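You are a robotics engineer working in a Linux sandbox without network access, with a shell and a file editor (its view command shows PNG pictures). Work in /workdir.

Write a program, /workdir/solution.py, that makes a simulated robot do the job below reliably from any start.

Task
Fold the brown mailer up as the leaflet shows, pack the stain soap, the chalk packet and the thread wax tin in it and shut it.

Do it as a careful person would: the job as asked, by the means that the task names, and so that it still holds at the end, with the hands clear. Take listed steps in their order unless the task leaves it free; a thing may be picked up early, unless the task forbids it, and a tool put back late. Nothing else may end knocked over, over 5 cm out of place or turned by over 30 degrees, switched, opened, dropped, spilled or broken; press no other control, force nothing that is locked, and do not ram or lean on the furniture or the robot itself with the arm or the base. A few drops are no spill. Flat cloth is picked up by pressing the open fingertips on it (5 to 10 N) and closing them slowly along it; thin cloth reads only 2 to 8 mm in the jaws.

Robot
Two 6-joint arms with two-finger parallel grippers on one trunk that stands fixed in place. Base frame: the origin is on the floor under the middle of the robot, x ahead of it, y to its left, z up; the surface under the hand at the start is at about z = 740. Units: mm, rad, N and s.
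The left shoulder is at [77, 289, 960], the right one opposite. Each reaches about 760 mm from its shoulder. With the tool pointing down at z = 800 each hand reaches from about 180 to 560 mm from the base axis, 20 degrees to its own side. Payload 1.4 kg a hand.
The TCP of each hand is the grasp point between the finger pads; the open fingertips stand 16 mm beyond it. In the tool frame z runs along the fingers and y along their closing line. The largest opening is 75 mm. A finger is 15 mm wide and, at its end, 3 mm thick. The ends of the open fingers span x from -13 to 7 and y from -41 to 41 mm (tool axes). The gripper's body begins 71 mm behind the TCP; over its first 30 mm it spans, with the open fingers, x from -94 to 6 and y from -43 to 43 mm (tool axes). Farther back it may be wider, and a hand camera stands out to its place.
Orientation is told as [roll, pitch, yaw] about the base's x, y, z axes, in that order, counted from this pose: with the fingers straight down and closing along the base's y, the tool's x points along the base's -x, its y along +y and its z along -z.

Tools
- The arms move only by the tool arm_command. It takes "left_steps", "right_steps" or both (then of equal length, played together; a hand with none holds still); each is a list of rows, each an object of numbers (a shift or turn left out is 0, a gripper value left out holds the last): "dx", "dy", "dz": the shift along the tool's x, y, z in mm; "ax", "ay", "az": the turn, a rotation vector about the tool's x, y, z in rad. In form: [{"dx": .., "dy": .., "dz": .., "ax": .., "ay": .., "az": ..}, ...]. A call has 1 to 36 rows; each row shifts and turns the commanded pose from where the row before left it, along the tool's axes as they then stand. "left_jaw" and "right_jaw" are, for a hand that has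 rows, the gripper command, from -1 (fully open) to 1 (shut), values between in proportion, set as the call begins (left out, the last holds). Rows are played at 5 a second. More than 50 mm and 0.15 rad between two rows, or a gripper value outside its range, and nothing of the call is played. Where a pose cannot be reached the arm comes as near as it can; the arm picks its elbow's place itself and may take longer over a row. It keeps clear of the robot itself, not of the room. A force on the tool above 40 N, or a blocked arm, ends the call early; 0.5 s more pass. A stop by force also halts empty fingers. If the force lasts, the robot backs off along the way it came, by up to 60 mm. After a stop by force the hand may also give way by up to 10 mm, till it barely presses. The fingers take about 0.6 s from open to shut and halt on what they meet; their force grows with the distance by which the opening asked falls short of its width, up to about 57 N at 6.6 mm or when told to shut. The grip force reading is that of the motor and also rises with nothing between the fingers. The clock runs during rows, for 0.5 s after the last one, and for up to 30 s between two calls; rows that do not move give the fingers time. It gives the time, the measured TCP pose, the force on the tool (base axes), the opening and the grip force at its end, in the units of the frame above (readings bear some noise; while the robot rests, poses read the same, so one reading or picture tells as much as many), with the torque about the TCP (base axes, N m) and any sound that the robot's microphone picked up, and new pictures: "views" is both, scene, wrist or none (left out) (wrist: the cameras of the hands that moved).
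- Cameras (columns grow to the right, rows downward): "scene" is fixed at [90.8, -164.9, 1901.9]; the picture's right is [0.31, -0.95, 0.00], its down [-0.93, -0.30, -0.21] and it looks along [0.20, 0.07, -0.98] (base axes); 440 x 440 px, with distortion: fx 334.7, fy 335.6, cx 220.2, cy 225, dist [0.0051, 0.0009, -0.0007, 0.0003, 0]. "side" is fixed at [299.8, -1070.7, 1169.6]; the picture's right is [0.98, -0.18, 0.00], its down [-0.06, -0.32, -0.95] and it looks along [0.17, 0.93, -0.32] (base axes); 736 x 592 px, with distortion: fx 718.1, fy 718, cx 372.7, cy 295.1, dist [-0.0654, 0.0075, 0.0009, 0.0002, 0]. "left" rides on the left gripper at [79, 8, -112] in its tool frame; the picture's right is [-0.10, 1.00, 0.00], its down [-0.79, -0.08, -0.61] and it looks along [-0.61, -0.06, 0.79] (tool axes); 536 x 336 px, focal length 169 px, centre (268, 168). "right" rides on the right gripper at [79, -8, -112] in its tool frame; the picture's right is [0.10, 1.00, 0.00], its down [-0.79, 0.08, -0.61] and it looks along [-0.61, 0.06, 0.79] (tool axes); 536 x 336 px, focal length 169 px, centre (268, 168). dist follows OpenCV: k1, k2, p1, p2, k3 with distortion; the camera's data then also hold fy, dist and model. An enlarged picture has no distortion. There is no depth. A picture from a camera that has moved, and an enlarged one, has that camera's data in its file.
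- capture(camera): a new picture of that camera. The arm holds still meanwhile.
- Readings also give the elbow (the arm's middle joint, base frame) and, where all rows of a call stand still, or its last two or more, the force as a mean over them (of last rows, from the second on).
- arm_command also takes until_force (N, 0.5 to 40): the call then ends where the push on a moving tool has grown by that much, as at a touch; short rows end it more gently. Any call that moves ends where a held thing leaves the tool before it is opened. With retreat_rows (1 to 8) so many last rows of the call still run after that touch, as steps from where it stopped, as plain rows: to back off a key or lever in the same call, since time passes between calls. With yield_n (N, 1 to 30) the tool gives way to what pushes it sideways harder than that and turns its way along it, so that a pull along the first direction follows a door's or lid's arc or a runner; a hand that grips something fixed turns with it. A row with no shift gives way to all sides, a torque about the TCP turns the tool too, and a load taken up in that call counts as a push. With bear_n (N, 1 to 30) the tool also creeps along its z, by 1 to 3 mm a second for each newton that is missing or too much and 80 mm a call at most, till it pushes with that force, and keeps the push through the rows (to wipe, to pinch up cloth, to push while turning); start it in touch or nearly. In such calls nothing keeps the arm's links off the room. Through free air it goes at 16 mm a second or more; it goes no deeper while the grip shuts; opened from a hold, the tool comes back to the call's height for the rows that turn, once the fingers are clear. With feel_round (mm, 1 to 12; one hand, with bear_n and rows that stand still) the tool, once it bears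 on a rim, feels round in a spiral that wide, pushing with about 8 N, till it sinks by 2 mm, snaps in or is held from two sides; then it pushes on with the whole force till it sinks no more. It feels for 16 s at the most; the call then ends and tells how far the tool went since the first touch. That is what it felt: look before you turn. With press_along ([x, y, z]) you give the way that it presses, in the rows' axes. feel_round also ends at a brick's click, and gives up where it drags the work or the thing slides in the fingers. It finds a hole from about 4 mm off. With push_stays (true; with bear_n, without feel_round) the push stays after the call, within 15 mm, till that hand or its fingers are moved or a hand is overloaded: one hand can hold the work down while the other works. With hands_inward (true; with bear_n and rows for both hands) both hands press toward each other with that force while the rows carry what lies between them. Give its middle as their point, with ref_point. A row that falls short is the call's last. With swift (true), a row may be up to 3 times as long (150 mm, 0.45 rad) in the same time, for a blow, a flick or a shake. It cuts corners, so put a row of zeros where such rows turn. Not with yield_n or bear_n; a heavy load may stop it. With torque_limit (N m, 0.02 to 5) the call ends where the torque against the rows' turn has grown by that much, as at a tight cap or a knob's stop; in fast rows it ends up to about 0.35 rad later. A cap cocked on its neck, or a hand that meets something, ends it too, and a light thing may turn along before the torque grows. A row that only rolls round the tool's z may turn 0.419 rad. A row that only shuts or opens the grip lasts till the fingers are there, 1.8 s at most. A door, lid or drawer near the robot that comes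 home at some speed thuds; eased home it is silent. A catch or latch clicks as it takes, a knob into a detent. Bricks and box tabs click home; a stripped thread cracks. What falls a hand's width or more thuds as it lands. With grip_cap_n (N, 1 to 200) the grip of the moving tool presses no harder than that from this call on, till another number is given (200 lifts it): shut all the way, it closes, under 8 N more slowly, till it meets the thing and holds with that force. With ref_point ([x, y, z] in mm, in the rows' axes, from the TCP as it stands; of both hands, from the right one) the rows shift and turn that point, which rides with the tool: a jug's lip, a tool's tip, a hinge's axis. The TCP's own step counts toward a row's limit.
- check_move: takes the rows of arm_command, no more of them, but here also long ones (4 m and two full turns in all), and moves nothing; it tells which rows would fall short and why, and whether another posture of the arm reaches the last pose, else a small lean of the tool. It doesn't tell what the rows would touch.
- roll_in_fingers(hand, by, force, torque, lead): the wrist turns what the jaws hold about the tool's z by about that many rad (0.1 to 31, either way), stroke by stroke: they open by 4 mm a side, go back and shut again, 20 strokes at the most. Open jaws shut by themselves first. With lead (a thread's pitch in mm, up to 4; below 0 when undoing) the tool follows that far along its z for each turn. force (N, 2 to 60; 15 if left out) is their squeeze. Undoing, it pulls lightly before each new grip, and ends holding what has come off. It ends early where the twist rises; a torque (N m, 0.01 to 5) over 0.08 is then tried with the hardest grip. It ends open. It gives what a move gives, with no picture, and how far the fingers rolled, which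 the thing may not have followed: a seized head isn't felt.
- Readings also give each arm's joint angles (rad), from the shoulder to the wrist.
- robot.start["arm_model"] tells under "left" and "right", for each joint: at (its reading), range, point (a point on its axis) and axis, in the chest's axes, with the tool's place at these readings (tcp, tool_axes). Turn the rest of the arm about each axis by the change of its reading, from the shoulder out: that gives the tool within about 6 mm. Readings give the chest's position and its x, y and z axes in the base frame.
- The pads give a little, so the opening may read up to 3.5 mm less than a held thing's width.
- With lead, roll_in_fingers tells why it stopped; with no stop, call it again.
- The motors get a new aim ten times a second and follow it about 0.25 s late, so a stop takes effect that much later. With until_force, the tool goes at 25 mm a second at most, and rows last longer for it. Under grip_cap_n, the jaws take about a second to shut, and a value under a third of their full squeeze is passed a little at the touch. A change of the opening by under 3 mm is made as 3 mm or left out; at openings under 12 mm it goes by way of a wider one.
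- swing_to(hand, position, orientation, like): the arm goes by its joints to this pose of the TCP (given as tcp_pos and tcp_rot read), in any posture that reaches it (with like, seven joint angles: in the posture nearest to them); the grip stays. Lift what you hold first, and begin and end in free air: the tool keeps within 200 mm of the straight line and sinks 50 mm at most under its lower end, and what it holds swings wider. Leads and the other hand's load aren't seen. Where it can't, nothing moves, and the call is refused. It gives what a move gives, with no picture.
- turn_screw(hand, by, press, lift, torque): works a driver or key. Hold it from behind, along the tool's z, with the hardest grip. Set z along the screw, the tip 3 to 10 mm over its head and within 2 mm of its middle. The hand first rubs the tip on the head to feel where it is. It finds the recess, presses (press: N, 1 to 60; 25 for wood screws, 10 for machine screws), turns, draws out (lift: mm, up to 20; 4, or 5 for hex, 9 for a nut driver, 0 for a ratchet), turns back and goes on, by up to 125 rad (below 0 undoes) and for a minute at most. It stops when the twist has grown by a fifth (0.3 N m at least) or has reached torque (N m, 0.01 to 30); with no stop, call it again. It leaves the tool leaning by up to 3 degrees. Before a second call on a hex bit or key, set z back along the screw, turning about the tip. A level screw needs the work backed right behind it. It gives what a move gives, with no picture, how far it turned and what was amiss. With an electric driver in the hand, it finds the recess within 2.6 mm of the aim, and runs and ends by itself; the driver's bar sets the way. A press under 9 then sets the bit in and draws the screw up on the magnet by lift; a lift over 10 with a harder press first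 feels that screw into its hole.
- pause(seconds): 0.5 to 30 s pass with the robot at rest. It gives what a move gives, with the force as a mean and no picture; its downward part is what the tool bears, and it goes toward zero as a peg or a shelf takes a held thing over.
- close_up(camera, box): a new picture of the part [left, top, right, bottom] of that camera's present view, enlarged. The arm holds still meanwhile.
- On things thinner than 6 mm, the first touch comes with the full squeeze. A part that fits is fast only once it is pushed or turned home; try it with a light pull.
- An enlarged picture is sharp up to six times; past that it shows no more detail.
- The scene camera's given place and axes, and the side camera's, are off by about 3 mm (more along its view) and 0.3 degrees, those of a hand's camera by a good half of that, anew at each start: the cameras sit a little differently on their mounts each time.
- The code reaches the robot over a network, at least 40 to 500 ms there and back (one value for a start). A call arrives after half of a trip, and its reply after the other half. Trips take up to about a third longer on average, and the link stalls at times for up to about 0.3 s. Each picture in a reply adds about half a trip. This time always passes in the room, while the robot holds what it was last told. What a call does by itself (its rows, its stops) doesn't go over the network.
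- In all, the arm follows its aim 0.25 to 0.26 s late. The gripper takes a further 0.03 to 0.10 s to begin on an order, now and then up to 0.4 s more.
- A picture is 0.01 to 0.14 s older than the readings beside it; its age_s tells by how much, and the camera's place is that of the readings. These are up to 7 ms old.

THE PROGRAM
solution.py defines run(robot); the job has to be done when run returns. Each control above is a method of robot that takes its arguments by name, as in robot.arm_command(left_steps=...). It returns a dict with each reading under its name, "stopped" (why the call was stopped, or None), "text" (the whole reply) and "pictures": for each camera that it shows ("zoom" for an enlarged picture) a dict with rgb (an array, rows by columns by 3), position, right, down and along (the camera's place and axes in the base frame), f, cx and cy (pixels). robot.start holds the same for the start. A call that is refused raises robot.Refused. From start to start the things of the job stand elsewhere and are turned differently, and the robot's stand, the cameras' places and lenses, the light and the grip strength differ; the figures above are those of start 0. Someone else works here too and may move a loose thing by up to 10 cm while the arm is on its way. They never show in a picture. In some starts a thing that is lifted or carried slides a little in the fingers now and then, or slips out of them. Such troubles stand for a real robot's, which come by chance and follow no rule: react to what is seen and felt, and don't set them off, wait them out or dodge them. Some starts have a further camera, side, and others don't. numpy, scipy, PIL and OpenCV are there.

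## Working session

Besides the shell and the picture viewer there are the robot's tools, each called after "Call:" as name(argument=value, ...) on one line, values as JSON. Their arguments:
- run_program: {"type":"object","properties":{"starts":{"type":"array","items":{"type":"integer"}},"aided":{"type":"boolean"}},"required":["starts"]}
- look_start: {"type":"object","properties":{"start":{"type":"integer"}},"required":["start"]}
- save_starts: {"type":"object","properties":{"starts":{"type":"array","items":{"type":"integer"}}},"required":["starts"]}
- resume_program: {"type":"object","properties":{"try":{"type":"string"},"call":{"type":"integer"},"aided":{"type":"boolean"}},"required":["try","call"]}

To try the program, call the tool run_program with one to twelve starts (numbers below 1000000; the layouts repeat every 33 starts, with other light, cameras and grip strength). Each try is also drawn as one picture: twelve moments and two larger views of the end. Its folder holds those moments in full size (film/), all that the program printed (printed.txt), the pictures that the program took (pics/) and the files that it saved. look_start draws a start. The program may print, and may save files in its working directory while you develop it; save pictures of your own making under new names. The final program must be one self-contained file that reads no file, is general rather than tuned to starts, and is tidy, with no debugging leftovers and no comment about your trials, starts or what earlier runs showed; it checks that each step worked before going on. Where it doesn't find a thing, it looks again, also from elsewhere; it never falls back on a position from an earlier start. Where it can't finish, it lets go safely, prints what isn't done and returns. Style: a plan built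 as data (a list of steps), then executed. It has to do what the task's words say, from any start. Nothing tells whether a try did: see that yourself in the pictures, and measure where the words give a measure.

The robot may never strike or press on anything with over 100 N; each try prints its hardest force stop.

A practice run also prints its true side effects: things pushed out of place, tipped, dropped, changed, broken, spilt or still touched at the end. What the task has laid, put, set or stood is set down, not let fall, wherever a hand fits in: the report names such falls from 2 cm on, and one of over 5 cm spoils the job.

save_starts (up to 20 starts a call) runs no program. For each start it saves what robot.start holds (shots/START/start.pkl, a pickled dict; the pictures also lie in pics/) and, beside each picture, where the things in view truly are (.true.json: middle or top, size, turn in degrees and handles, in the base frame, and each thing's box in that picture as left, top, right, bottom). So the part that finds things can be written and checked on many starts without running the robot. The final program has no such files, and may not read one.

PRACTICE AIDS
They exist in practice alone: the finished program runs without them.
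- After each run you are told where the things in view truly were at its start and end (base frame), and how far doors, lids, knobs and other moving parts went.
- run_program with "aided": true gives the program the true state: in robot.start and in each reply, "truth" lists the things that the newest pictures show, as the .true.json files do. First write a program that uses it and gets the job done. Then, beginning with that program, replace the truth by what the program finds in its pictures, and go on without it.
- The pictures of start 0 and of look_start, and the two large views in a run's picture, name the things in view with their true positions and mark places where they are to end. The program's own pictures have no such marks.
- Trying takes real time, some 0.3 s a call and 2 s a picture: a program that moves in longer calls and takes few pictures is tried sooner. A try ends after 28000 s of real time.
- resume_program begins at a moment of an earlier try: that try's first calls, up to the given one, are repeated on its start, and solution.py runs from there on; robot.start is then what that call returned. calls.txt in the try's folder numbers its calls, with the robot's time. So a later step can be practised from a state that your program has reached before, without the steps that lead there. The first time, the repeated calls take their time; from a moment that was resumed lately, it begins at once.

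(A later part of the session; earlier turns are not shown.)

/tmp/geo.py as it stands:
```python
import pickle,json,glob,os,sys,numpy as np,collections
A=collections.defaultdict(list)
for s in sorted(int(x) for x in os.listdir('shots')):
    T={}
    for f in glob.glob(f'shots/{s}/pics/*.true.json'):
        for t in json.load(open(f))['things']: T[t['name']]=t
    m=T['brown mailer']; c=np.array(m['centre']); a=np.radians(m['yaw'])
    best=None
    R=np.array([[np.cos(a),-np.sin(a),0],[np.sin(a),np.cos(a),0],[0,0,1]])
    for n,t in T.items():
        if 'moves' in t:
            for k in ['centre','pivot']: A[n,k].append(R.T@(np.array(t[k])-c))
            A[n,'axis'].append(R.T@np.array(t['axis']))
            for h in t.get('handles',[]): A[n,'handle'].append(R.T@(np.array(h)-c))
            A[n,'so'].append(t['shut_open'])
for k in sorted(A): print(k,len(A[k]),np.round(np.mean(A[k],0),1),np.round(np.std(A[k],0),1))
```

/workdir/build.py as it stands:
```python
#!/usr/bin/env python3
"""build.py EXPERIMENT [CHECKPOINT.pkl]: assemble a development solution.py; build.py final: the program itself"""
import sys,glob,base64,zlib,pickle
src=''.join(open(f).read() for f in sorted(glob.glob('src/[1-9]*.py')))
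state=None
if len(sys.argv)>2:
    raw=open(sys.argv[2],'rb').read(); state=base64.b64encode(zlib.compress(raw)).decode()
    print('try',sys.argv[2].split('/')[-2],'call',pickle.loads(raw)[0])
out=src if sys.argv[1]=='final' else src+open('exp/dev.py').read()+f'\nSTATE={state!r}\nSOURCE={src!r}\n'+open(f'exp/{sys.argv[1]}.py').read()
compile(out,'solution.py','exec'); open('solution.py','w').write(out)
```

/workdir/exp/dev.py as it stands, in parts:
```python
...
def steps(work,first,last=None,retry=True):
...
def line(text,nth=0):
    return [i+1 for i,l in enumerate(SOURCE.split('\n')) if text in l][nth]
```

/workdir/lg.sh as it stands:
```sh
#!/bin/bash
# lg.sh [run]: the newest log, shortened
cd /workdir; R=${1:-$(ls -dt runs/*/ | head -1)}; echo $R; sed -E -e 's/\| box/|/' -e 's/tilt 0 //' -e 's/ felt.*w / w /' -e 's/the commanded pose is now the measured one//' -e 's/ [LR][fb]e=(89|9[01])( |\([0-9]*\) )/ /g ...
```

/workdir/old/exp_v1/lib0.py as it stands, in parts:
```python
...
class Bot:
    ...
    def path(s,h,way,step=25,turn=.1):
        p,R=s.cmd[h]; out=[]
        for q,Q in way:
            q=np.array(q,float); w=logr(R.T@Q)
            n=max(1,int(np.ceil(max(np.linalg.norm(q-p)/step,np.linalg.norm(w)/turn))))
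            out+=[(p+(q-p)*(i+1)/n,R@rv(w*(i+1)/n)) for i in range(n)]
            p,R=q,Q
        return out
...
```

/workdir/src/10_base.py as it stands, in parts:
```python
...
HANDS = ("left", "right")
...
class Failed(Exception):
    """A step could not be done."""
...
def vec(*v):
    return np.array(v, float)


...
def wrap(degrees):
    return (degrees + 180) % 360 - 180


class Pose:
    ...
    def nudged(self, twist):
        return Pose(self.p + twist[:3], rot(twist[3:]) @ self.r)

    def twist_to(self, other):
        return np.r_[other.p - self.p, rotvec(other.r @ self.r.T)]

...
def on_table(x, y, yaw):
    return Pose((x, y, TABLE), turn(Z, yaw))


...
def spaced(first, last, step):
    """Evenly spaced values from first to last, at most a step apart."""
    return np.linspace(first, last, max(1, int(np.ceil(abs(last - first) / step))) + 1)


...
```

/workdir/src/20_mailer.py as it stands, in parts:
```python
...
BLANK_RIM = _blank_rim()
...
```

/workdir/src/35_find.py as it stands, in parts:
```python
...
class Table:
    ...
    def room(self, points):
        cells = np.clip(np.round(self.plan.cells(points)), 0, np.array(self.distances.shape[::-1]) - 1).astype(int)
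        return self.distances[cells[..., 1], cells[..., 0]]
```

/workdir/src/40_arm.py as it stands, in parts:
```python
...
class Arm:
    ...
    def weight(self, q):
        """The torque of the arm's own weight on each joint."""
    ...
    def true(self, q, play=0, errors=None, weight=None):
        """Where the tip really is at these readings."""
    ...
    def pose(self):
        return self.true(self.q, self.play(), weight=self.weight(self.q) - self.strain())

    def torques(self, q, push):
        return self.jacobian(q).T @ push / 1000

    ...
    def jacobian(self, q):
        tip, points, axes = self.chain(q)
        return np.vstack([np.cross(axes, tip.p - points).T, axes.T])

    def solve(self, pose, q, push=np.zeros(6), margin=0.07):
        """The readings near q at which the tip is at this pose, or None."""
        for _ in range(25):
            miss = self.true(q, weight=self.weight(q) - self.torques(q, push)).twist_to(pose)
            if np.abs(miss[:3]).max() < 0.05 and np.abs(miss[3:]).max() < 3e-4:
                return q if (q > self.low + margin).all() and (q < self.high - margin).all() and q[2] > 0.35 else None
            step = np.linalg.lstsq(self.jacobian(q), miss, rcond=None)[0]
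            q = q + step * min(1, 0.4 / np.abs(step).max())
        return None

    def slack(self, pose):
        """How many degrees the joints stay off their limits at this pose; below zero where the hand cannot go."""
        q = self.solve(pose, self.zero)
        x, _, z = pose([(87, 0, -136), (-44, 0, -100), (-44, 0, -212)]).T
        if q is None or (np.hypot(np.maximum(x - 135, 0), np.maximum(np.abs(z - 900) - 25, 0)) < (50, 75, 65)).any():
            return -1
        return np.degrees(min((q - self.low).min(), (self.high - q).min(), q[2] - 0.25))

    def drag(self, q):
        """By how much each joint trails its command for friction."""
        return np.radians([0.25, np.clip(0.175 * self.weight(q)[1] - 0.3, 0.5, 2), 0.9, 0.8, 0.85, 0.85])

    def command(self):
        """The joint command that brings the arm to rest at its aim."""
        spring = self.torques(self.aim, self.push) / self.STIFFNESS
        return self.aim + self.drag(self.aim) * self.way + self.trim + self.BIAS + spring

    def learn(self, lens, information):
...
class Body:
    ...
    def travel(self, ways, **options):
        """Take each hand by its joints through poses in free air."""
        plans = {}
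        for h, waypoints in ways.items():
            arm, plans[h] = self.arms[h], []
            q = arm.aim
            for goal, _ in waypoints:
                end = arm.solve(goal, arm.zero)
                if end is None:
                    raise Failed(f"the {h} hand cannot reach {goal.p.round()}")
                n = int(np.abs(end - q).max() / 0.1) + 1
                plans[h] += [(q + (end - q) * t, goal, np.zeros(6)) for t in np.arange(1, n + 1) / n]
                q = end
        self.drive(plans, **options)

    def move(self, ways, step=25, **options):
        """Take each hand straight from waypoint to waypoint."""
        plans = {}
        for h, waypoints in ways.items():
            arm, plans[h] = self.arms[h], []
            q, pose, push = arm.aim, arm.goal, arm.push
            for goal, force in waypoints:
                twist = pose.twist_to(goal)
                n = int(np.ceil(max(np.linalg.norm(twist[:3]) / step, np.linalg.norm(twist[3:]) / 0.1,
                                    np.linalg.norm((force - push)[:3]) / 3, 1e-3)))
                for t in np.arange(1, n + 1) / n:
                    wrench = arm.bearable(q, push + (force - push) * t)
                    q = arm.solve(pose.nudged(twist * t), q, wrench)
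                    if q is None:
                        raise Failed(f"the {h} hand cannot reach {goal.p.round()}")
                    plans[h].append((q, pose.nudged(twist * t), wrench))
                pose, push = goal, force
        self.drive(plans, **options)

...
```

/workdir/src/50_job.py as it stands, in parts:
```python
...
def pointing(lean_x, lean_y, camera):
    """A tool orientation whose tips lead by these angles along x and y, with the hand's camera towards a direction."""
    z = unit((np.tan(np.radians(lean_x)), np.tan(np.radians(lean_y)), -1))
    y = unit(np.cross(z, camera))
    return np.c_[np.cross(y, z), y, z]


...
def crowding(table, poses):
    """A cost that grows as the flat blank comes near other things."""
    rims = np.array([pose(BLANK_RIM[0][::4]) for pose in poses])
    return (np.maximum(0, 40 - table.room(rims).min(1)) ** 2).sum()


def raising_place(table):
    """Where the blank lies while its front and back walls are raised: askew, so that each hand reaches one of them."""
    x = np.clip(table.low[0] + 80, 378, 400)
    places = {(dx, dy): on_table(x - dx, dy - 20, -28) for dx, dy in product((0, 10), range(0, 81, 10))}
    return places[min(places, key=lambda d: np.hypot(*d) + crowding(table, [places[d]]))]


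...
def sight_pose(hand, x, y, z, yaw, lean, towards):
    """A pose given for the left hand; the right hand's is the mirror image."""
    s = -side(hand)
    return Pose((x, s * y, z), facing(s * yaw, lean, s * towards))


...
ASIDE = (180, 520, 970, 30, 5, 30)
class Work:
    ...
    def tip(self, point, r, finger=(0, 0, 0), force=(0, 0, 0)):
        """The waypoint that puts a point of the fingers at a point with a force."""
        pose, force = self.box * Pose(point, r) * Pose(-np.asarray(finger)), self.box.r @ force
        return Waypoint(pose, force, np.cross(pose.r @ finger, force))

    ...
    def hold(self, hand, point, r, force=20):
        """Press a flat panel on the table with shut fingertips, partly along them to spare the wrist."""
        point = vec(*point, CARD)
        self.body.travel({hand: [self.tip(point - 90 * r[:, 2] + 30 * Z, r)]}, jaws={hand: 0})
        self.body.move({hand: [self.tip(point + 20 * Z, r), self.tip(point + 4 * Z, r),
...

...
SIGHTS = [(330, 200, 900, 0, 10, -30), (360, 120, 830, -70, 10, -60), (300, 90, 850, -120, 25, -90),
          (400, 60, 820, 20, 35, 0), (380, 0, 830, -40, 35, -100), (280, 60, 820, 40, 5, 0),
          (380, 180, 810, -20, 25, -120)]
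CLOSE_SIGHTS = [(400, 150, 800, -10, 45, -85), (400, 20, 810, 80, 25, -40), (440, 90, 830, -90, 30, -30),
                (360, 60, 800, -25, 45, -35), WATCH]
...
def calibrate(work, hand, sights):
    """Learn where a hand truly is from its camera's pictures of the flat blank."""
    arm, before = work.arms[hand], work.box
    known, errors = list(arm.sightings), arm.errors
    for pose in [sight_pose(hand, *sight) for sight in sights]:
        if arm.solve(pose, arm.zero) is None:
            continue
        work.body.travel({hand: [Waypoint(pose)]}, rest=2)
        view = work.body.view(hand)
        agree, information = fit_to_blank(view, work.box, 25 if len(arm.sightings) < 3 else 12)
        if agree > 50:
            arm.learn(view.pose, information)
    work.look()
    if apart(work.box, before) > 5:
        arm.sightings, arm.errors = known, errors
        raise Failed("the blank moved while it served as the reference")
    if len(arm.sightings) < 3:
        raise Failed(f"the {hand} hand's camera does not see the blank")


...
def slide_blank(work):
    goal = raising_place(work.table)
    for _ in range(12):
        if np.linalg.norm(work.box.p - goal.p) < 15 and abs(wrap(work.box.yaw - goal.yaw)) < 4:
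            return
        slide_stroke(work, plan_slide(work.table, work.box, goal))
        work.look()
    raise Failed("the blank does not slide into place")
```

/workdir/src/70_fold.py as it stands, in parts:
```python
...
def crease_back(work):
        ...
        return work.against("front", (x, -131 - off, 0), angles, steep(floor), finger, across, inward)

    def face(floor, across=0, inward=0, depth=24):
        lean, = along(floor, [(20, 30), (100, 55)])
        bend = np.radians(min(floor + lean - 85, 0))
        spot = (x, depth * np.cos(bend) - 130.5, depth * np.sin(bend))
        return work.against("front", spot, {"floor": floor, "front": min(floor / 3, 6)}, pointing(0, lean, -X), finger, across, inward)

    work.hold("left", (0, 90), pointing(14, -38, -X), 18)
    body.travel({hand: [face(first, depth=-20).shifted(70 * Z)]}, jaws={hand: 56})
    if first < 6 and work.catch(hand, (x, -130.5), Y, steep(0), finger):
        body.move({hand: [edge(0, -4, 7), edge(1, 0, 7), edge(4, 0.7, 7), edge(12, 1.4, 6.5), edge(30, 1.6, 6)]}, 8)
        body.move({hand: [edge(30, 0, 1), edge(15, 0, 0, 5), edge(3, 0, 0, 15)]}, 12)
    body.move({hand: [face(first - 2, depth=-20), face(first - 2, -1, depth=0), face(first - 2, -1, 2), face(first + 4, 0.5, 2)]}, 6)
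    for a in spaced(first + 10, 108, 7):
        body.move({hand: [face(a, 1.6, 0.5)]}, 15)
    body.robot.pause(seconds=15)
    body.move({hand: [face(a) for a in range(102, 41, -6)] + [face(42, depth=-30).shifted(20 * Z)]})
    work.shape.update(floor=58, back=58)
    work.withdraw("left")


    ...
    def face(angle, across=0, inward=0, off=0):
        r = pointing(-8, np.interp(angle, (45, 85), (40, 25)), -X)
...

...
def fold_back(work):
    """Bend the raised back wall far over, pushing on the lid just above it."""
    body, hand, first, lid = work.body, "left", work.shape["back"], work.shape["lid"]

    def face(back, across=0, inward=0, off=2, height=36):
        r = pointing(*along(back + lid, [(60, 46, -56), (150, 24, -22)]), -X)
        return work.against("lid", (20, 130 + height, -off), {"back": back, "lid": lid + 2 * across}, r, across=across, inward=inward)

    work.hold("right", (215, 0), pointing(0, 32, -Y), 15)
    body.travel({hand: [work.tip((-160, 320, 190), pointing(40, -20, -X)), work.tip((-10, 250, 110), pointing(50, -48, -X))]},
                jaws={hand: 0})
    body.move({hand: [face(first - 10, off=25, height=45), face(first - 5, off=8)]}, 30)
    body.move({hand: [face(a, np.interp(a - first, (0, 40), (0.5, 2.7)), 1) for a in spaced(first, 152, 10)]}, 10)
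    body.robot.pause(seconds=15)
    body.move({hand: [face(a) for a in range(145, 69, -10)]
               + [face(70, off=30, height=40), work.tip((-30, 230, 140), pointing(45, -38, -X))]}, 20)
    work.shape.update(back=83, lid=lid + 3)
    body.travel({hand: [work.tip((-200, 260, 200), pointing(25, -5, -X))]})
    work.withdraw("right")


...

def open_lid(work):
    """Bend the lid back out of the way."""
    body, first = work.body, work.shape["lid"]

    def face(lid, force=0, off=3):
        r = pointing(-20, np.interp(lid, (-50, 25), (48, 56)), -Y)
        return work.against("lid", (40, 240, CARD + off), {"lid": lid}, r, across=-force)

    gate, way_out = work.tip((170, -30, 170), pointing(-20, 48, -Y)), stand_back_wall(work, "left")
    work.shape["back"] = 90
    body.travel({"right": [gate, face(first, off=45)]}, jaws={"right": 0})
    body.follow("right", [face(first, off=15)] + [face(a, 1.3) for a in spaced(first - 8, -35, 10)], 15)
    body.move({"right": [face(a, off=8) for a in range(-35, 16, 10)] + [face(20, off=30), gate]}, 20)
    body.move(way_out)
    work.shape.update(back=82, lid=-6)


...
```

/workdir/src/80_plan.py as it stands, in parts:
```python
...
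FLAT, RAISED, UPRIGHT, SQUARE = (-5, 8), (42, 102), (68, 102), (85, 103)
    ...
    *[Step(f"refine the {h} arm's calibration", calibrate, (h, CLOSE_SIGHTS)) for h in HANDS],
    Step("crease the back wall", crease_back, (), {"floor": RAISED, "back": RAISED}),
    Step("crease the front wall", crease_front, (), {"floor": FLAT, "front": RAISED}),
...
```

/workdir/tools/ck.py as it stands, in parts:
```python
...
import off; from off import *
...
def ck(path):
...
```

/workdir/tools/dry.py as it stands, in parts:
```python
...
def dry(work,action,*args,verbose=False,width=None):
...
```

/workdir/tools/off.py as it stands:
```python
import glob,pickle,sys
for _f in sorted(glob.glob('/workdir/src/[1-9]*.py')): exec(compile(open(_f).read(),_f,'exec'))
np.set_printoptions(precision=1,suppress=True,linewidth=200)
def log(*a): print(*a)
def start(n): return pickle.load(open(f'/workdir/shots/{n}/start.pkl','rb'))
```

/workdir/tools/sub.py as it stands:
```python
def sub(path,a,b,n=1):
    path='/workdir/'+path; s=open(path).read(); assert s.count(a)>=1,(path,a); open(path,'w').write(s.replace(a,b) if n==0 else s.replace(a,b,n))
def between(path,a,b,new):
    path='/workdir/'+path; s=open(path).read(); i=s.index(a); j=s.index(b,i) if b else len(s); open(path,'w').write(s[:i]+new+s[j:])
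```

View /workdir/v/a.png

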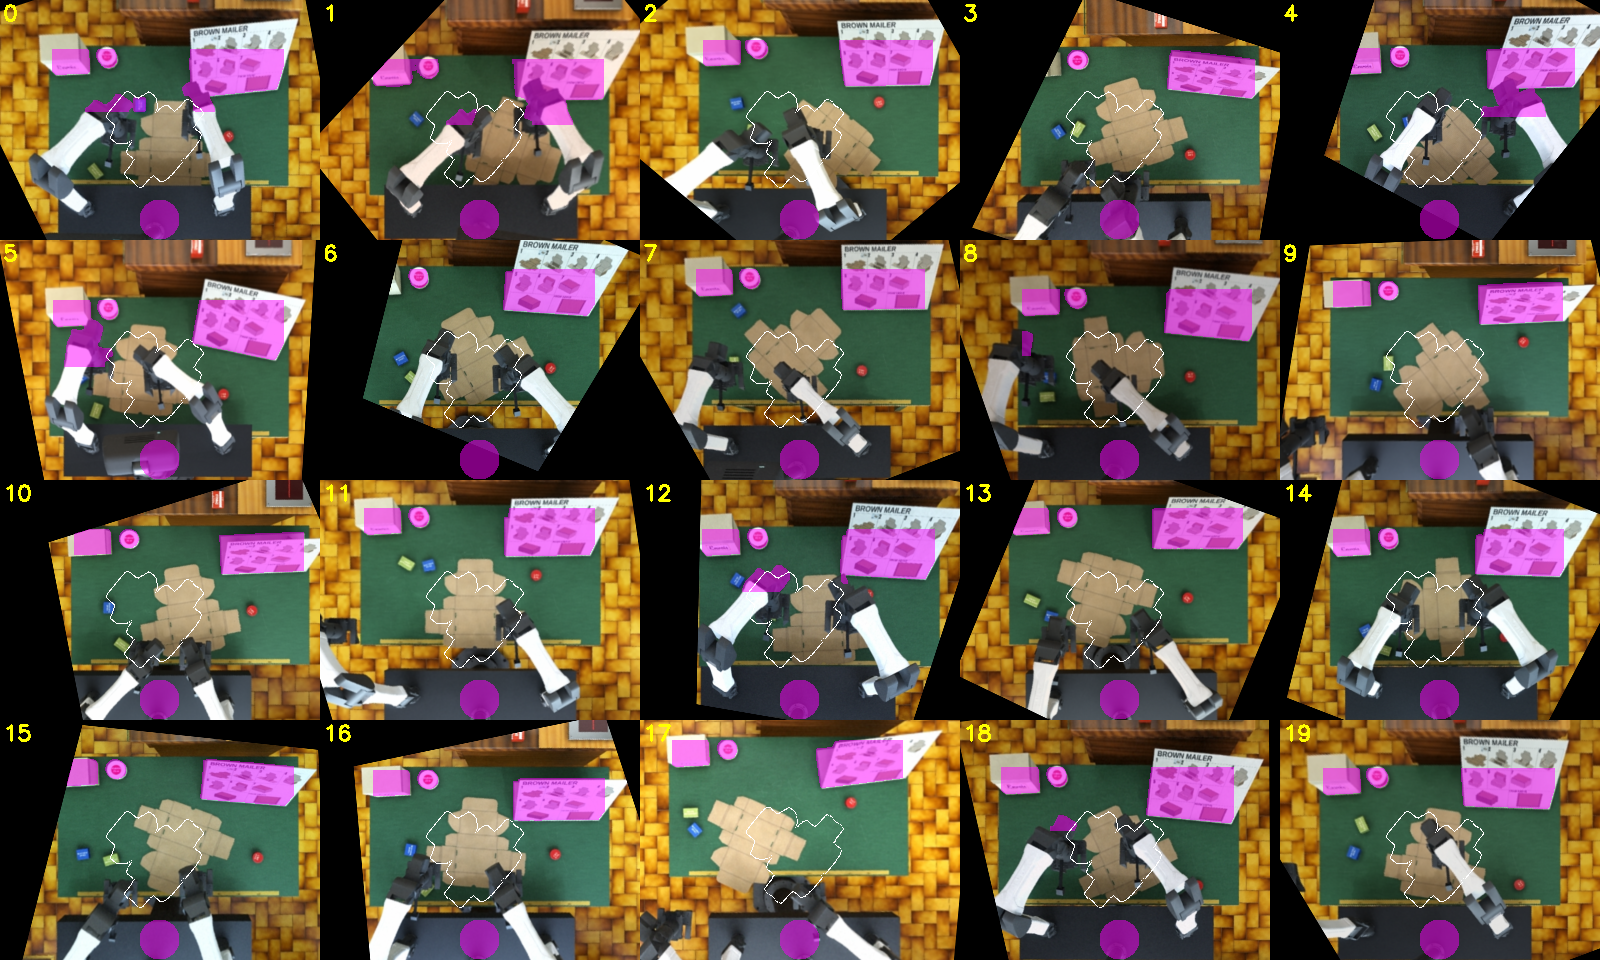

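```bash
cd /workdir; python3 - <<'E'
import sys; sys.path.insert(0,'tools')
from sub import *
sub('src/50_job.py','''    """Where the blank lies while its front and back walls are raised: askew, so that each hand reaches one of them."""
    x = np.clip(table.low[0] + 80, 378, 400)
    places = {(dx, dy): on_table(x - dx, dy - 20, -28) for dx, dy in product((0, 10), range(0, 81, 10))}
    return places[min(places, key=lambda d: np.hypot(*d) + crowding(table, [places[d]]))]''','''    """Where the front and back walls are raised: askew, so that each hand reaches one, and clear of the robot's beam."""
    return min((on_table(415, y, -30) for y in range(-20, 81, 10)), key=lambda place: place.p[1] + crowding(table, [place]))''')
sub('src/50_job.py','''< 15 and abs(wrap(work.box.yaw - goal.yaw)) < 4:''','''< 12 and abs(wrap(work.box.yaw - goal.yaw)) < 3.5:''')
sub('src/80_plan.py','''{"floor": RAISED, "back": RAISED}''','''{"floor": RAISED, "back": RAISED, "front": (-5, 60)}''')
E
cat > /tmp/d1.py <<'E'
import sys; sys.path.insert(0,'/workdir/tools')
from dry import *
for i,b in enumerate(((427,-30,-27),(427,90,-33),(427,90,-27),(427,-30,-33),(403,90,-30),(403,-30,-30))):
    w=ck('/workdir/runs/091_start5/ck_fold_front.pkl'); w.box=on_table(*b)
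    print(b,*[dry(w,f,verbose=False) for f in (crease_back,crease_front,fold_front,fold_back,place_mailer)])
for s in (0,2,3,5,9,13):
    w=ck(f'/workdir/runs/091_start{s}/ck_fold_front.pkl'); p=raising_place(w.table); print(s,p.p,w.table.room(p(BLANK_RIM[0])).min())
E
python3 /tmp/d1.py; ls runs/091_start5/ck*; cat > exp/t1.py <<'E'
L=line('face(a, 1.6, 0.5)')
def experiment(work,nxt):
    global TRACE,STOP
    STOP=True
    TRACE=lambda f,l,n: 3 if l==L and n%4<2 else 3 if f in ('crease_front','fold_front','fold_back') else 0
    steps(work,nxt,'fold_back')
E
python3 build.py t1 runs/091_start5/ck_slide_blank.pkl
```

```text
(427, -30, -27) 19(j3 l:175) 27(j2 r:204) 29(j3 l:175) 29(j4 l:88) 19(j3 l:102)
(427, 90, -33) the left hand cannot reach [491. 221. 843.] @[22, 175] the left hand cannot reach [491. 221. 843.] @[39, 22] 20(j3 l:175) the left hand cannot reach [555. 305. 850.] @[86, 251] 24(j3 l:102)
(427, 90, -27) 9(j3 l:175) 16(j3 r:50) 17(j3 l:175) the right hand cannot reach [619.  -8. 763.] @[85, 176] 22(j3 l:102)
(427, -30, -33) 5(j3 l:175) 26(j2 r:204) 13(j3 l:175) 27(j4 l:88) 22(j3 l:102)
(403, 90, -30) 10(j3 l:175) 17(j3 r:50) 17(j3 l:175) 18(j3 l:86) 21(j3 l:102)
(403, -30, -30) 19(j3 l:175) 23(j2 r:204) 26(j2 r:68) 28(j4 l:88) 20(j3 l:102)
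0 [415.  40. 740.] 37.0
2 [415. -20. 740.] 73.0
3 [415. -20. 740.] 73.0
5 [415.  50. 740.] 45.0
9 [415. -20. 740.] 70.0
13 [415. -20. 740.] 84.0
runs/091_start5/ck_calibrate_l_5.pkl
runs/091_start5/ck_calibrate_l_7.pkl
runs/091_start5/ck_calibrate_r_5.pkl
runs/091_start5/ck_calibrate_r_7.pkl
runs/091_start5/ck_clear_table.pkl
runs/091_start5/ck_fold_front.pkl
runs/091_start5/ck_slide_blank.pkl
runs/091_start5/ck_survey.pkl
try 091_start5 call 87
```

```bash
cd /workdir; cat > /tmp/d2.py <<'E'
import sys; sys.path.insert(0,'/workdir/tools')
from dry import *
w=ck('/workdir/runs/091_start5/ck_fold_front.pkl')
B=((427,-30,-27),(427,70,-33),(427,70,-27),(427,-30,-33),(403,70,-30),(403,-30,-30))
def sl(h,pt,r):
    o=[]
    for b in B:
        w.box=on_table(*b); p=vec(*pt,3)
        o.append(min(w.arms[h].slack(w.tip(q,r).pose) for q in (p,p-90*r[:,2]+30*Z)))
    return round(min(o))
for x in (0,-30,-60):
    print(x,[(lx,sl('left',(x,90),pointing(lx,-38,-X))) for lx in (14,22,30,38)])
print([(lx,sl('left',(-12,16),pointing(lx,-25,-X))) for lx in (14,22,30,38)])
for x in (215,180,150): print(x,[(lx,sl('right',(x,0),pointing(lx,32,-Y))) for lx in (0,10,20,30)])
E
python3 /tmp/d2.py
```

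```text
0 [(14, -1), (22, 16), (30, 32), (38, 40)]
-30 [(14, 6), (22, 20), (30, 33), (38, 40)]
-60 [(14, 10), (22, 22), (30, 33), (38, 40)]
[(14, 32), (22, 47), (30, 55), (38, 43)]
215 [(0, 18), (10, 40), (20, 51), (30, 57)]
180 [(0, 38), (10, 51), (20, 59), (30, 57)]
150 [(0, 49), (10, 59), (20, 59), (30, 53)]
```

```bash
cd /workdir; python3 - <<'E'
import sys; sys.path.insert(0,'tools')
from sub import *
sub('src/70_fold.py','work.hold("left", (0, 90), pointing(14, -38, -X), 18)','work.hold("left", (-20, 88), pointing(25, -38, -X), 18)')
sub('src/70_fold.py','work.hold("right", (215, 0), pointing(0, 32, -Y), 15)','work.hold("right", (205, 0), pointing(10, 32, -Y), 15)')
E
sed -i 's/verbose=False/verbose=i==1/; s/(427,90,-33),(427,90,-27)/(427,70,-33),(427,70,-27)/' /tmp/d1.py; python3 /tmp/d1.py | grep -v "push 0.0" | head -40;  python3 build.py t1 runs/091_start5/ck_slide_blank.pkl
```

```text
(427, -30, -27) 21(j3 l:175) 27(j2 r:204) 31(j2 r:68) 29(j4 l:88) 19(j3 l:102)
   ('hold', 176, 'l') slack 28 (j3) load 0.138 push 18.0
   ('catch', 222, 'r') slack 52 (j5) load 0.045 push 4.0
   ('catch', 225, 'r') slack 52 (j5) load 0.125 push 6.4
   ('crease_back', 25, 'r') slack 25 (j3) load 0.157 push 7.3
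   ('crease_back', 26, 'r') slack 25 (j3) load 0.095 push 3.6
   ('crease_back', 27, 'r') slack 51 (j2) load 0.057 push 2.2
   ('crease_back', 29, 'r') slack 38 (j5) load 0.051 push 1.7
   ('withdraw', 204, 'l') slack 28 (j3) load 0.119 push 15.0
   ('crease_front', 50, 'r') slack 17 (j3) load 0.074 push 7.0
   ('crease_front', 53, 'r') slack 31 (j3) load 0.068 push 6.4
   ('hold', 176, 'l') slack 35 (j3) load 0.113 push 18.0
   ('fold_front', 69, 'r') slack 50 (j5) load 0.084 push 4.7
   ('fold_front', 71, 'r') slack 50 (j5) load 0.044 push 2.4
   ('withdraw', 204, 'l') slack 36 (j3) load 0.099 push 15.0
   ('hold', 176, 'r') slack 57 (j1) load 0.132 push 15.0
   ('fold_back', 89, 'l') slack 26 (j4) load 0.041 push 2.9
   ('withdraw', 204, 'r') slack 57 (j1) load 0.116 push 12.5
   ('place_mailer', 108, 'l') slack 54 (j3) load 0.033 push 2.0
(427, 70, -33) 19(j3 l:175) 17(j3 r:50) 29(j3 l:175) 12(j3 l:86) 24(j3 l:102)
(427, 70, -27) 20(j3 l:175) 24(j3 r:50) 38(j3 l:175) 25(j3 l:86) 22(j3 l:102)
(427, -30, -33) 20(j3 l:175) 26(j2 r:204) 29(j2 r:68) 27(j4 l:88) 22(j3 l:102)
(403, 90, -30) 20(j3 l:175) 17(j3 r:50) 34(j3 l:175) 18(j3 l:86) 21(j3 l:102)
(403, -30, -30) 22(j3 l:175) 23(j2 r:204) 26(j2 r:68) 28(j4 l:88) 20(j3 l:102)
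0 [415.  40. 740.] 37.0
2 [415. -20. 740.] 73.0
3 [415. -20. 740.] 73.0
5 [415.  50. 740.] 45.0
9 [415. -20. 740.] 70.0
13 [415. -20. 740.] 84.0
try 091_start5 call 87
```

Call:
resume_program(try="091_start5", call=87, aided=true)

```text
start 5: the program ran to its end; ended at 465 s after 120 calls; force stops 0; side effects: none; picture: runs/098_start5/film.png
truly, at the start (base frame, mm): brown mailer middle [363.0, 83.0, 741.0], turned -95.0 degrees; stain soap middle [247.0, 310.0, 749.0], turned 161.0 degrees; brown mailer inside top [367.0, 83.0, 743.0], turned -95.0 degrees; chalk packet middle [417.0, 389.0, 748.0], turned -141.0 degrees; thread wax tin middle [329.0, -319.0, 748.0], turned -90.0 degrees; brown mailer right front ear middle [257.0, -35.0, 741.0], turned to -0.0 degrees (shut 90.0, open 0.0); brown mailer right outer wall middle [350.0, -54.0, 741.0], turned to 0.0 degrees (shut 90.0, open 0.0); brown mailer right wall top middle [346.0, -92.0, 741.0], turned to 0.0 degrees (shut 90.0, open 0.0); brown mailer front wall middle [267.0, 92.0, 741.0], turned to 0.0 degrees (shut 90.0, open 0.0); brown mailer right inner wall middle [343.0, -129.0, 741.0], turned to 0.0 degrees (shut 90.0, open 0.0); brown mailer left front ear middle [280.0, 219.0, 741.0], turned to -0.0 degrees (shut 90.0, open 0.0); brown mailer left outer wall middle [375.0, 221.0, 741.0], turned to 0.0 degrees (shut 90.0, open 0.0); brown mailer right back ear middle [445.0, -53.0, 741.0], turned to 0.0 degrees (shut 90.0, open 0.0); brown mailer left wall top middle [379.0, 258.0, 741.0], turned to 0.0 degrees (shut 90.0, open 0.0); brown mailer left inner wall middle [382.0, 295.0, 741.0], turned to 0.0 degrees (shut 90.0, open 0.0); brown mailer back wall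 middle [458.0, 74.0, 741.0], turned to -0.0 degrees (shut 90.0, open 0.0)
truly, at the end (base frame, mm): brown mailer middle [388.0, 33.0, 741.0], turned -45.0 degrees; stain soap middle [357.0, 486.0, 749.0], turned -147.0 degrees; brown mailer inside top [391.0, 36.0, 743.0], turned -45.0 degrees; chalk packet middle [472.0, 438.0, 748.0], turned -160.0 degrees; thread wax tin middle [387.0, -397.0, 748.0], turned -103.0 degrees; brown mailer left lid wing middle [349.0, 160.0, 871.0], turned to 0.1 degrees (shut 90.0, open 0.0); brown mailer tuck flap middle [427.0, 71.0, 961.0], turned to 0.1 degrees (shut 90.0, open 0.0); brown mailer left back ear middle [346.0, 171.0, 774.0], turned to -7.8 degrees (shut 90.0, open 0.0); brown mailer lid middle [432.0, 76.0, 870.0], turned to 7.9 degrees (shut 90.0, open 0.0); brown mailer left inner wall middle [238.0, 184.0, 742.0], turned to -0.0 degrees (shut 90.0, open 0.0); brown mailer left wall top middle [264.0, 158.0, 742.0], turned to 0.2 degrees (shut 90.0, open 0.0); brown mailer left front ear middle [249.0, 75.0, 774.0], turned to -1.1 degrees (shut 90.0, open 0.0); brown mailer left outer wall middle [291.0, 131.0, 742.0], turned to 0.1 degrees (shut 90.0, open 0.0); brown mailer right front ear middle [429.0, -107.0, 774.0], turned to -1.1 degrees (shut 90.0, open 0.0); brown mailer back wall middle [433.0, 78.0, 776.0], turned to 86.4 degrees (shut 90.0, open 0.0); brown mailer front wall middle [339.0, -16.0, 775.0], turned to 77.2 degrees (shut 90.0, open 0.0)
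truly, parts that move: brown mailer right front ear turns from 90 (shut) to 0 (open) degrees: -0 at the start, -7 to 0.2 on the way, -1.1 at the end; brown mailer right outer wall turns from 90 (shut) to 0 (open) degrees: 0 at the start, -0.2 to 2.4 on the way, 0 at the end; brown mailer right wall top turns from 90 (shut) to 0 (open) degrees: 0 at the start, -0.6 to 0 on the way, -0.4 at the end; brown mailer front wall turns from 90 (shut) to 0 (open) degrees: 0 at the start, -0.6 to 138.4 on the way, 77.2 at the end; brown mailer right inner wall turns from 90 (shut) to 0 (open) degrees: 0 at the start, 0 to 0.7 on the way, 0.5 at the end; brown mailer left front ear turns from 90 (shut) to 0 (open) degrees: -0 at the start, -7 to 0.3 on the way, -1.1 at the end; brown mailer left outer wall turns from 90 (shut) to 0 (open) degrees: 0 at the start, 0 to 2.9 on the way, 0.1 at the end; brown mailer right back ear turns from 90 (shut) to 0 (open) degrees: 0 at the start, -20.1 to 0.6 on the way, -7.8 at the end
```

```bash
cd /workdir; N=90 W=160 ./lg.sh
```

```text
runs/098_start5/
[93] slide_blank:  | 399 51 -50 err -5.9 1.1 -0.5
[99] slide_blank:  | 421 53 -33 err -6.5 0.4 0.1
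[108] calibrate_l_5:  | 421 53 -33 err -6.4 0.4 0.1
[117] calibrate_r_5:  | 421 53 -33 err -6.5 0.4 0.1
    128 crease_back:1378 r tip [ 45.2 -92.6  52.5] miss [ 3.2 -8.3 -3.3] read [-0.8  4.1  2.5] w 56.3
[129] crease_back1378: floor=15(0) back=15(0) Louter=2 Router=2 | 422 54 -32 tilt 15 err -7.5 -0.6 -0.9
    132 crease_back:1378 r tip [ 45.2 -61.  113.5] miss [  3.2 -11.3  -7.2] read [-2.5  2.6  2.8] w 56.2
[133] crease_back1378: floor=34(0) front=6(0) back=34(0) Louter=3 Router=2 | 427 61 -32 tilt 34 err -12.5 -7.6 -0.9
    136 crease_back:1378 r tip [ 44.4  -9.1 162.4] miss [ 2.4 -7.6 -3.4] read [2.5 7.8 0.9] w 56.2
[137] crease_back1378: floor=56(0) front=6(0) back=56(0) Louter=3 Router=2 | 436 75 -32 tilt 56 err -21.5 -21.6 -0.9
    140 crease_back:1378 r tip [ 44.3  47.3 186.8] miss [ 2.3 -6.6 -1.7] read [1.7 8.2 0.5] w 56.2
[141] crease_back1378: floor=78(0) front=6(0) back=78(0) Lbe=-2 Louter=2 Router=2 | 448 93 -32 tilt 78 err -33.5 -39.6 -0.9
    144 crease_back:1378 r tip [ 44.8 106.3 179.7] miss [ 2.8 -6.5 -8.9] read [ 2.1  8.5 -0.3] w 56.2
[145] crease_back1378: floor=99(0) front=4(0) back=99(0) Louter=2 | 460 113 -32 tilt 99 err -45.5 -59.6 -0.9
[153] crease_back: floor=57 front=1 back=56 Lbe=1 | 437 75 -32 tilt 57 err -5.8 0.3 -0.2
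    154 crease_front:1396 r tip [  4.7 -68.3 200.6] miss [-0.9 -3.6  2.9] read [-0.1 -0.9 -2.2] w 60.0
[155] crease_front1396: floor=57 front=1 back=56 Lbe=1 | 437 75 -32 tilt 57 err -5.8 0.3 -0.2
    156 crease_front:1397 r tip [ 20.5 -55.5 170.8] miss [-3.7 -6.7 -1.9] read [1.5 2.8 0.2] w 60.0
[157] crease_front1397: floor=57 front=1 back=56 Rbe=0 | 437 75 -32 tilt 57 err -5.8 0.3 -0.2
    158 crease_front:1397 r tip [ 42.2 -36.2 151.7] miss [ 2.1 -1.   0.4] read [1.3 5.1 0.1] w 60.0
[159] crease_front1397: floor=57 front=1 back=56 Lbe=1 Rbe=0 | 437 75 -32 tilt 57 err -5.8 0.3 -0.2
    160 crease_front:1397 r tip [ 46.5 -28.3 140.5] miss [-1.5  0.   0. ] read [2.6 4.9 0. ] w 60.0
[161] crease_front1397: floor=57 front=1 back=56 Lbe=1 Rbe=0 | 437 75 -32 tilt 57 err -5.8 0.3 -0.2
    163 crease_front:1399 r tip [ 49.7 -50.7  42.3] miss [ 1.7  0.5 -0.4] read [ 0.5  5.8 -7.6] w 2.5
[164] crease_front1399: floor=0(57) front=104(0) back=51(57) Rbe=0 | 423 49 -32 err 8.2 26.3 -0.2
    166 crease_front:1402 r tip [ 46.5 -90.   39.6] miss [-1.5 -7.2  1.3] read [ 1.9 -1.3 -2.4] w 2.5
[167] crease_front1402: floor=0(57) front=61(0) back=51(57) Lbe=1 Rbe=0 | 418 46 -32 err 13.2 29.3 -0.2
[174] crease_front: front=59 back=51 Lbe=1 | 420 47 -32 err -6.1 1.3 -0.1
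    177 fold_front:1417 r tip [  50.8 -134.   108.2] miss [ 0.8 -6.9  0.4] read [-0.8 -0.  -2.5] w 40.0
[178] fold_front1417: front=59 back=51 Lbe=1 Rbe=0 | 420 47 -32 err -6.1 1.3 -0.1
    179 fold_front:1418 r tip [ 47.2 -12.8  39. ] miss [  5.2 -14.8  -1.1] read [ 2.5  8.3 -8.8] w 40.0
[180] fold_front1418: front=136(58) back=51 Lfe=-3 Rfe=-3 Lbe=1 Rbe=0 | 420 47 -32 err -6.1 1.3 -0.1
    182 fold_front:1420 r tip [ 38.3 -83.4  53.1] miss [-3.7 -9.8 -6.1] read [-1.9 -3.8  2.2] w 40.0
[183] fold_front1420: front=80(58) back=51 Lbe=1 Rbe=0 | 420 47 -32 err -6.1 1.3 -0.1
[189] fold_front: front=80 back=51 Lbe=1 | 420 47 -32 err -6.4 0.8 -0.1
    192 fold_back:1435 l tip [-13.3 253.5  99.9] miss [ -3.3   3.5 -10.1] read [4.7 5.9 0.8] w 0.0
[193] fold_back1435: front=80 back=51 Rbe=0 | 420 47 -32 err -6.4 0.8 -0.1
    194 fold_back:1437 l tip [ 12.8 141.7  59.5] miss [ -7.2   0.8 -10.5] read [-5.  -6.   2.6] w 0.0
[195] fold_back1437: front=82 back=51 Lbe=1 Rbe=0 | 420 47 -32 err -6.4 0.8 -0.1
    196 fold_back:1438 l tip [ 16.5 -20.   57.9] miss [-3.5 10.9  7.1] read [10.1 -3.5 -8.9] w 0.0
[197] fold_back1438: front=80 back=140(51) Rbe=-6(2) lid=22(0) Rwing=-14(0) | 420 47 -32 err -6.4 0.8 -0.1
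    199 fold_back:1440 l tip [-26.5 230.8 143.5] miss [3.5 0.8 3.5] read [-3.3 -5.3  0.5] w 0.0
[200] fold_back1440: front=77 back=136(51) Lbe=-8(2) Rbe=-8(2) lid=10(0) Rwing=-13(0) | 420 47 -32 err -6.4 0.8 -0.1
    201 fold_back:1443 l tip [-192.7  257.3  201.9] miss [ 7.3 -2.7  1.9] read [-2.1 -2.3 -2.1] w 0.0
[202] fold_back1443: front=77 back=136(83) Lbe=-8(2) Rbe=-8(2) lid=10(3) Rwing=-13(0) | 420 47 -32 err -6.4 0.8 -0.1
[207] fold_back: front=77 back=86 Lfe=-1 Rfe=-1 Lbe=-8 lid=8 | 388 33 -45 err -6.0 0.5 -0.4
END calls 207
```

```bash
cd /workdir; python3 - <<'E'
import sys; sys.path.insert(0,'tools')
from sub import *
sub('src/70_fold.py','work.hold("right", (205, 0), pointing(10, 32, -Y), 15)','work.hold("right", (218, 0), pointing(0, 40, -Y), 15)')
sub('src/70_fold.py','''    for a in spaced(first + 10, 108, 7):
        body.move({hand: [face(a, 1.6, 0.5)]}, 15)
''','''    body.move({hand: [face(a, 1.6, 0.5) for a in spaced(first + 10, 108, 7)]}, 15)
''')
E
sed -i 's/verbose=i==1/verbose=0/' /tmp/d1.py; python3 /tmp/d1.py | head -6; ls runs/091_start3/ck*
cat > /tmp/d3.py <<'E'
import sys; sys.path.insert(0,'/workdir/tools')
from dry import *
R='/workdir/runs/091_start3/ck_%s.pkl'
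for name,f,args in (('fold_ears_r',fold_ears,('right',)),('fold_ears_l',fold_ears,('left',)),('open_lid',open_lid,()),('roll_side_r',roll_side,('right',)),('roll_side_l',roll_side,('left',)),('fold_wing_r',fold_wing,('right',)),('fold_wing_l',fold_wing,('left',)),('shut_lid_r',shut_lid,('right',))):
    o=[]
    for b in ((395,0,-90),(365,0,-90),(435,0,-90),(395,20,-84),(395,-20,-96),(395,-20,-84),(395,20,-96)):
        w=ck(R%name); w.box=on_table(*b); o.append(dry(w,f,*args,width=9 if 'roll' in name else 3).replace('hand cannot reach','X'))
    print(name,*o,sep=' | ')
E
python3 /tmp/d3.py
```

```text
(427, -30, -27) 21(j3 l:175) 27(j2 r:204) 31(j2 r:67) 29(j4 l:87) 19(j3 l:101)
(427, 70, -33) 19(j3 l:175) 17(j3 r:49) 29(j3 l:175) 12(j3 l:85) 24(j3 l:101)
(427, 70, -27) 20(j3 l:175) 24(j3 r:49) 38(j3 l:175) 25(j3 l:85) 22(j3 l:101)
(427, -30, -33) 20(j3 l:175) 26(j2 r:204) 29(j2 r:67) 27(j4 l:87) 22(j3 l:101)
(403, 90, -30) 20(j3 l:175) 17(j3 r:49) 34(j3 l:175) 18(j3 l:85) 21(j3 l:101)
(403, -30, -30) 22(j3 l:175) 23(j2 r:204) 26(j2 r:67) 28(j4 l:87) 20(j3 l:101)
runs/091_start3/ck_calibrate_l_5.pkl
runs/091_start3/ck_calibrate_l_7.pkl
runs/091_start3/ck_calibrate_r_5.pkl
runs/091_start3/ck_calibrate_r_7.pkl
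runs/091_start3/ck_clear_table.pkl
runs/091_start3/ck_end.pkl
runs/091_start3/ck_fold_back.pkl
runs/091_start3/ck_fold_ears_l.pkl
runs/091_start3/ck_fold_ears_r.pkl
runs/091_start3/ck_fold_front.pkl
runs/091_start3/ck_fold_wing_l.pkl
runs/091_start3/ck_fold_wing_r.pkl
runs/091_start3/ck_open_lid.pkl
runs/091_start3/ck_pack_packet.pkl
runs/091_start3/ck_pack_soap.pkl
runs/091_start3/ck_pack_tin.pkl
runs/091_start3/ck_place_mailer.pkl
runs/091_start3/ck_raise_back.pkl
runs/091_start3/ck_roll_side_l.pkl
runs/091_start3/ck_roll_side_r.pkl
runs/091_start3/ck_shut_lid_r.pkl
runs/091_start3/ck_slide_blank.pkl
runs/091_start3/ck_survey.pkl
fold_ears_r | 18(j3 r:143) | 12(j2 r:131) | 15(j3 r:130) | 15(j3 r:130) | 11(j2 r:131) | 7(j3 r:130) | 11(j2 r:130)
fold_ears_l | 17(j2 l:131) | 10(j2 l:131) | 18(j3 l:143) | 10(j2 l:131) | 18(j3 l:143) | 10(j2 l:130) | 12(j3 l:130)
open_lid | 21(j3 l:157) | 21(j3 l:157) | 21(j3 l:157) | 20(j5 l:159) | 21(j3 l:157) | 14(j5 l:159) | 21(j3 l:157)
roll_side_r | the front wall is not between the fingers @[236, 194] | the front wall is not between the fingers @[236, 194] | the front wall is not between the fingers @[236, 194] | the front wall is not between the fingers @[236, 194] | the front wall is not between the fingers @[236, 194] | the front wall is not between the fingers @[236, 194] | the front wall is not between the fingers @[236, 194]
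roll_side_l | the front wall is not between the fingers @[236, 194] | the front wall is not between the fingers @[236, 194] | the front wall is not between the fingers @[236, 194] | the front wall is not between the fingers @[236, 194] | the front wall is not between the fingers @[236, 194] | the front wall is not between the fingers @[236, 194] | the front wall is not between the fingers @[236, 194]
fold_wing_r | 14(j5 r:306) | 12(j5 r:306) | 6(j3 l:279) | 18(j3 r:300) | 7(j3 l:279) | 12(j3 r:300) | the left X [481. 125. 988.] @[299, 279]
fold_wing_l | 15(j5 l:306) | 13(j5 l:306) | 6(j3 r:315) | 7(j3 r:315) | 18(j3 l:300) | the left X [425.  57. 879.] @[305, 280] | 14(j3 l:300)
shut_lid_r | 19(j3 l:322) | 20(j3 l:322) | 19(j3 l:322) | 20(j3 l:322) | 19(j3 l:322) | 20(j3 l:322) | 18(j3 l:322)
```

```bash
cd /workdir; python3 - <<'E'
import sys; sys.path.insert(0,'tools')
from sub import *
A='src/40_arm.py'
sub(A,'''    def solve(self, pose, q, push=np.zeros(6), margin=0.07):
        """The readings near q at which the tip is at this pose, or None."""
        for _ in range(25):
            miss = self.true(q, weight=self.weight(q) - self.torques(q, push)).twist_to(pose)
            if np.abs(miss[:3]).max() < 0.05 and np.abs(miss[3:]).max() < 3e-4:
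                return q if (q > self.low + margin).all() and (q < self.high - margin).all() and q[2] > 0.35 else None
            step = np.linalg.lstsq(self.jacobian(q), miss, rcond=None)[0]
            q = q + step * min(1, 0.4 / np.abs(step).max())
        return None
''','''    def solve(self, pose, q, push=np.zeros(6), free=np.ones(6)):
        """The readings near q that bring the tip nearest to a pose by the free joints, and the pose that they give."""
        weights = np.repeat((1, 30), 3)
        for _ in range(25):
            tip = self.true(q, weight=self.weight(q) - self.torques(q, push))
            step = np.linalg.lstsq(weights[:, None] * self.jacobian(q) * free, weights * tip.twist_to(pose), rcond=None)[0]
            if np.abs(step).max() < 1e-4:
                break
            q = q + step * min(1, 0.4 / np.abs(step).max())
        return q, tip

    def reach(self, pose, q, push=np.zeros(6)):
        """As `solve`, within the joints' ranges; for their sake the hand may be turned a little off the pose."""
        low, high, free = np.maximum(self.low + 0.09, (-9, -9, 0.35, -9, -9, -9)), self.high - 0.09, np.ones(6)
        for _ in range(3):
            q, tip = self.solve(pose, q, push, free)
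            inside = (low <= q + 1e-6) & (q - 1e-6 <= high)
            if inside.all() and np.linalg.norm(tip.twist_to(pose) / np.repeat((3, 0.2), 3)) < 1:
                return q, tip
            q, free = np.clip(q, low, high), free * inside
        raise Failed(f"the {self.name} hand cannot reach {pose.p.round()}")
''')
sub(A,'''        q = self.solve(pose, self.zero)
        x, _, z = pose([(87, 0, -136), (-44, 0, -100), (-44, 0, -212)]).T
        if q is None or (np.hypot(np.maximum(x - 135, 0), np.maximum(np.abs(z - 900) - 25, 0)) < (50, 75, 65)).any():
            return -1
''','''        q, tip = self.solve(pose, self.zero)
        x, _, z = pose([(87, 0, -136), (-44, 0, -100), (-44, 0, -212)]).T
        if np.linalg.norm(tip.p - pose.p) > 0.5 or (np.hypot(np.maximum(x - 135, 0), np.maximum(np.abs(z - 900) - 25, 0)) < (50, 75, 65)).any():
            return -1
''')
sub(A,'''                end = arm.solve(goal, arm.zero)
                if end is None:
                    raise Failed(f"the {h} hand cannot reach {goal.p.round()}")
''','''                end, goal = arm.reach(goal, arm.zero)
''')
sub(A,'''                    q = arm.solve(pose.nudged(twist * t), q, wrench)
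                    if q is None:
                        raise Failed(f"the {h} hand cannot reach {goal.p.round()}")
                    plans[h].append((q, pose.nudged(twist * t), wrench))
''','''                    q, tip = arm.reach(pose.nudged(twist * t), q, wrench)
                    plans[h].append((q, tip, wrench))
''')
sub(A,'''        return self.aim + self.drag(self.aim) * self.way + self.trim + self.BIAS + spring
''','''        return np.clip(self.aim + self.drag(self.aim) * self.way + self.trim + self.BIAS + spring, self.low + 0.04, self.high - 0.04)
''')
sub('src/50_job.py','''        if arm.solve(pose, arm.zero) is None:
            continue
''','''        if arm.slack(pose) < 5:
            continue
''')
E
cat > /tmp/d4.py <<'E'
import sys; sys.path.insert(0,'/workdir/tools')
from dry import *
w=ck('/workdir/runs/091_start3/ck_fold_ears_r.pkl')
for h in HANDS: print([round(w.arms[h].slack(sight_pose(h,*s))) for s in SIGHTS+CLOSE_SIGHTS+[ASIDE]]); print(np.degrees(w.arms[h].low),np.degrees(w.arms[h].high))
E
python3 /tmp/d4.py; sed -i "s/width=9 if 'roll' in name else 3/width=3/" /tmp/d3.py; python3 /tmp/d3.py; grep -n "solve(" src/*.py tools/ck.py tools/dry.py
```

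```text
[35, 46, 35, 56, 48, 40, 27, 43, 7, 59, 32, 18, 14]
[-148.  -88.    2.  -88.    2. -118.] [173. 118. 175.  88. 178. 118.]
[33, 43, 35, 60, 44, 40, 24, 42, 7, 59, 35, 18, 12]
[-148.  -88.    2.  -88.    2. -118.] [173. 118. 175.  88. 178. 118.]
fold_ears_r | 18(j3 r:143) | 12(j2 r:131) | 15(j3 r:130) | 15(j3 r:130) | 11(j2 r:131) | 7(j3 r:130) | 11(j2 r:130)
fold_ears_l | 17(j2 l:131) | 10(j2 l:131) | 18(j3 l:143) | 10(j2 l:131) | 18(j3 l:143) | 10(j2 l:130) | 12(j3 l:130)
open_lid | 21(j3 l:157) | 21(j3 l:157) | 21(j3 l:157) | 20(j5 l:159) | 21(j3 l:157) | 14(j5 l:159) | 21(j3 l:157)
roll_side_r | the right side wall does not fold shut @[244, 229] | the right side wall does not fold shut @[244, 229] | the right side wall does not fold shut @[244, 229] | the right side wall does not fold shut @[244, 229] | the right side wall does not fold shut @[244, 229] | the right side wall does not fold shut @[244, 229] | the right side wall does not fold shut @[244, 229]
roll_side_l | the left side wall does not fold shut @[244, 229] | the left side wall does not fold shut @[244, 229] | the left side wall does not fold shut @[244, 229] | the left side wall does not fold shut @[244, 229] | the left side wall does not fold shut @[244, 229] | the left side wall does not fold shut @[244, 229] | the left side wall does not fold shut @[244, 229]
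fold_wing_r | 14(j5 r:306) | 12(j5 r:306) | 6(j3 l:279) | 18(j3 r:300) | 7(j3 l:279) | 12(j3 r:300) | 5(j3 l:279)
fold_wing_l | 15(j5 l:306) | 13(j5 l:306) | 6(j3 r:315) | 7(j3 r:315) | 18(j3 l:300) | 5(j5 l:305) | 14(j3 l:300)
shut_lid_r | 19(j3 l:322) | 20(j3 l:322) | 19(j3 l:322) | 20(j3 l:322) | 19(j3 l:322) | 20(j3 l:322) | 18(j3 l:322)
src/40_arm.py:108:    def solve(self, pose, q, push=np.zeros(6), free=np.ones(6)):
src/40_arm.py:123:            q, tip = self.solve(pose, q, push, free)
src/40_arm.py:132:        q, tip = self.solve(pose, self.zero)
src/40_arm.py:289:            lag = np.linalg.solve(arm.jacobian(arm.q), arm.pose().twist_to(arm.goal))
tools/ck.py:7:    a=w.arms[h]; q=a.solve(way.pose,a.zero,way.wrench); c=q+a.torques(q,way.wrench)/a.STIFFNESS+a.drag(q)*np.sign(a.torques(q,way.wrench))+a.BIAS
```

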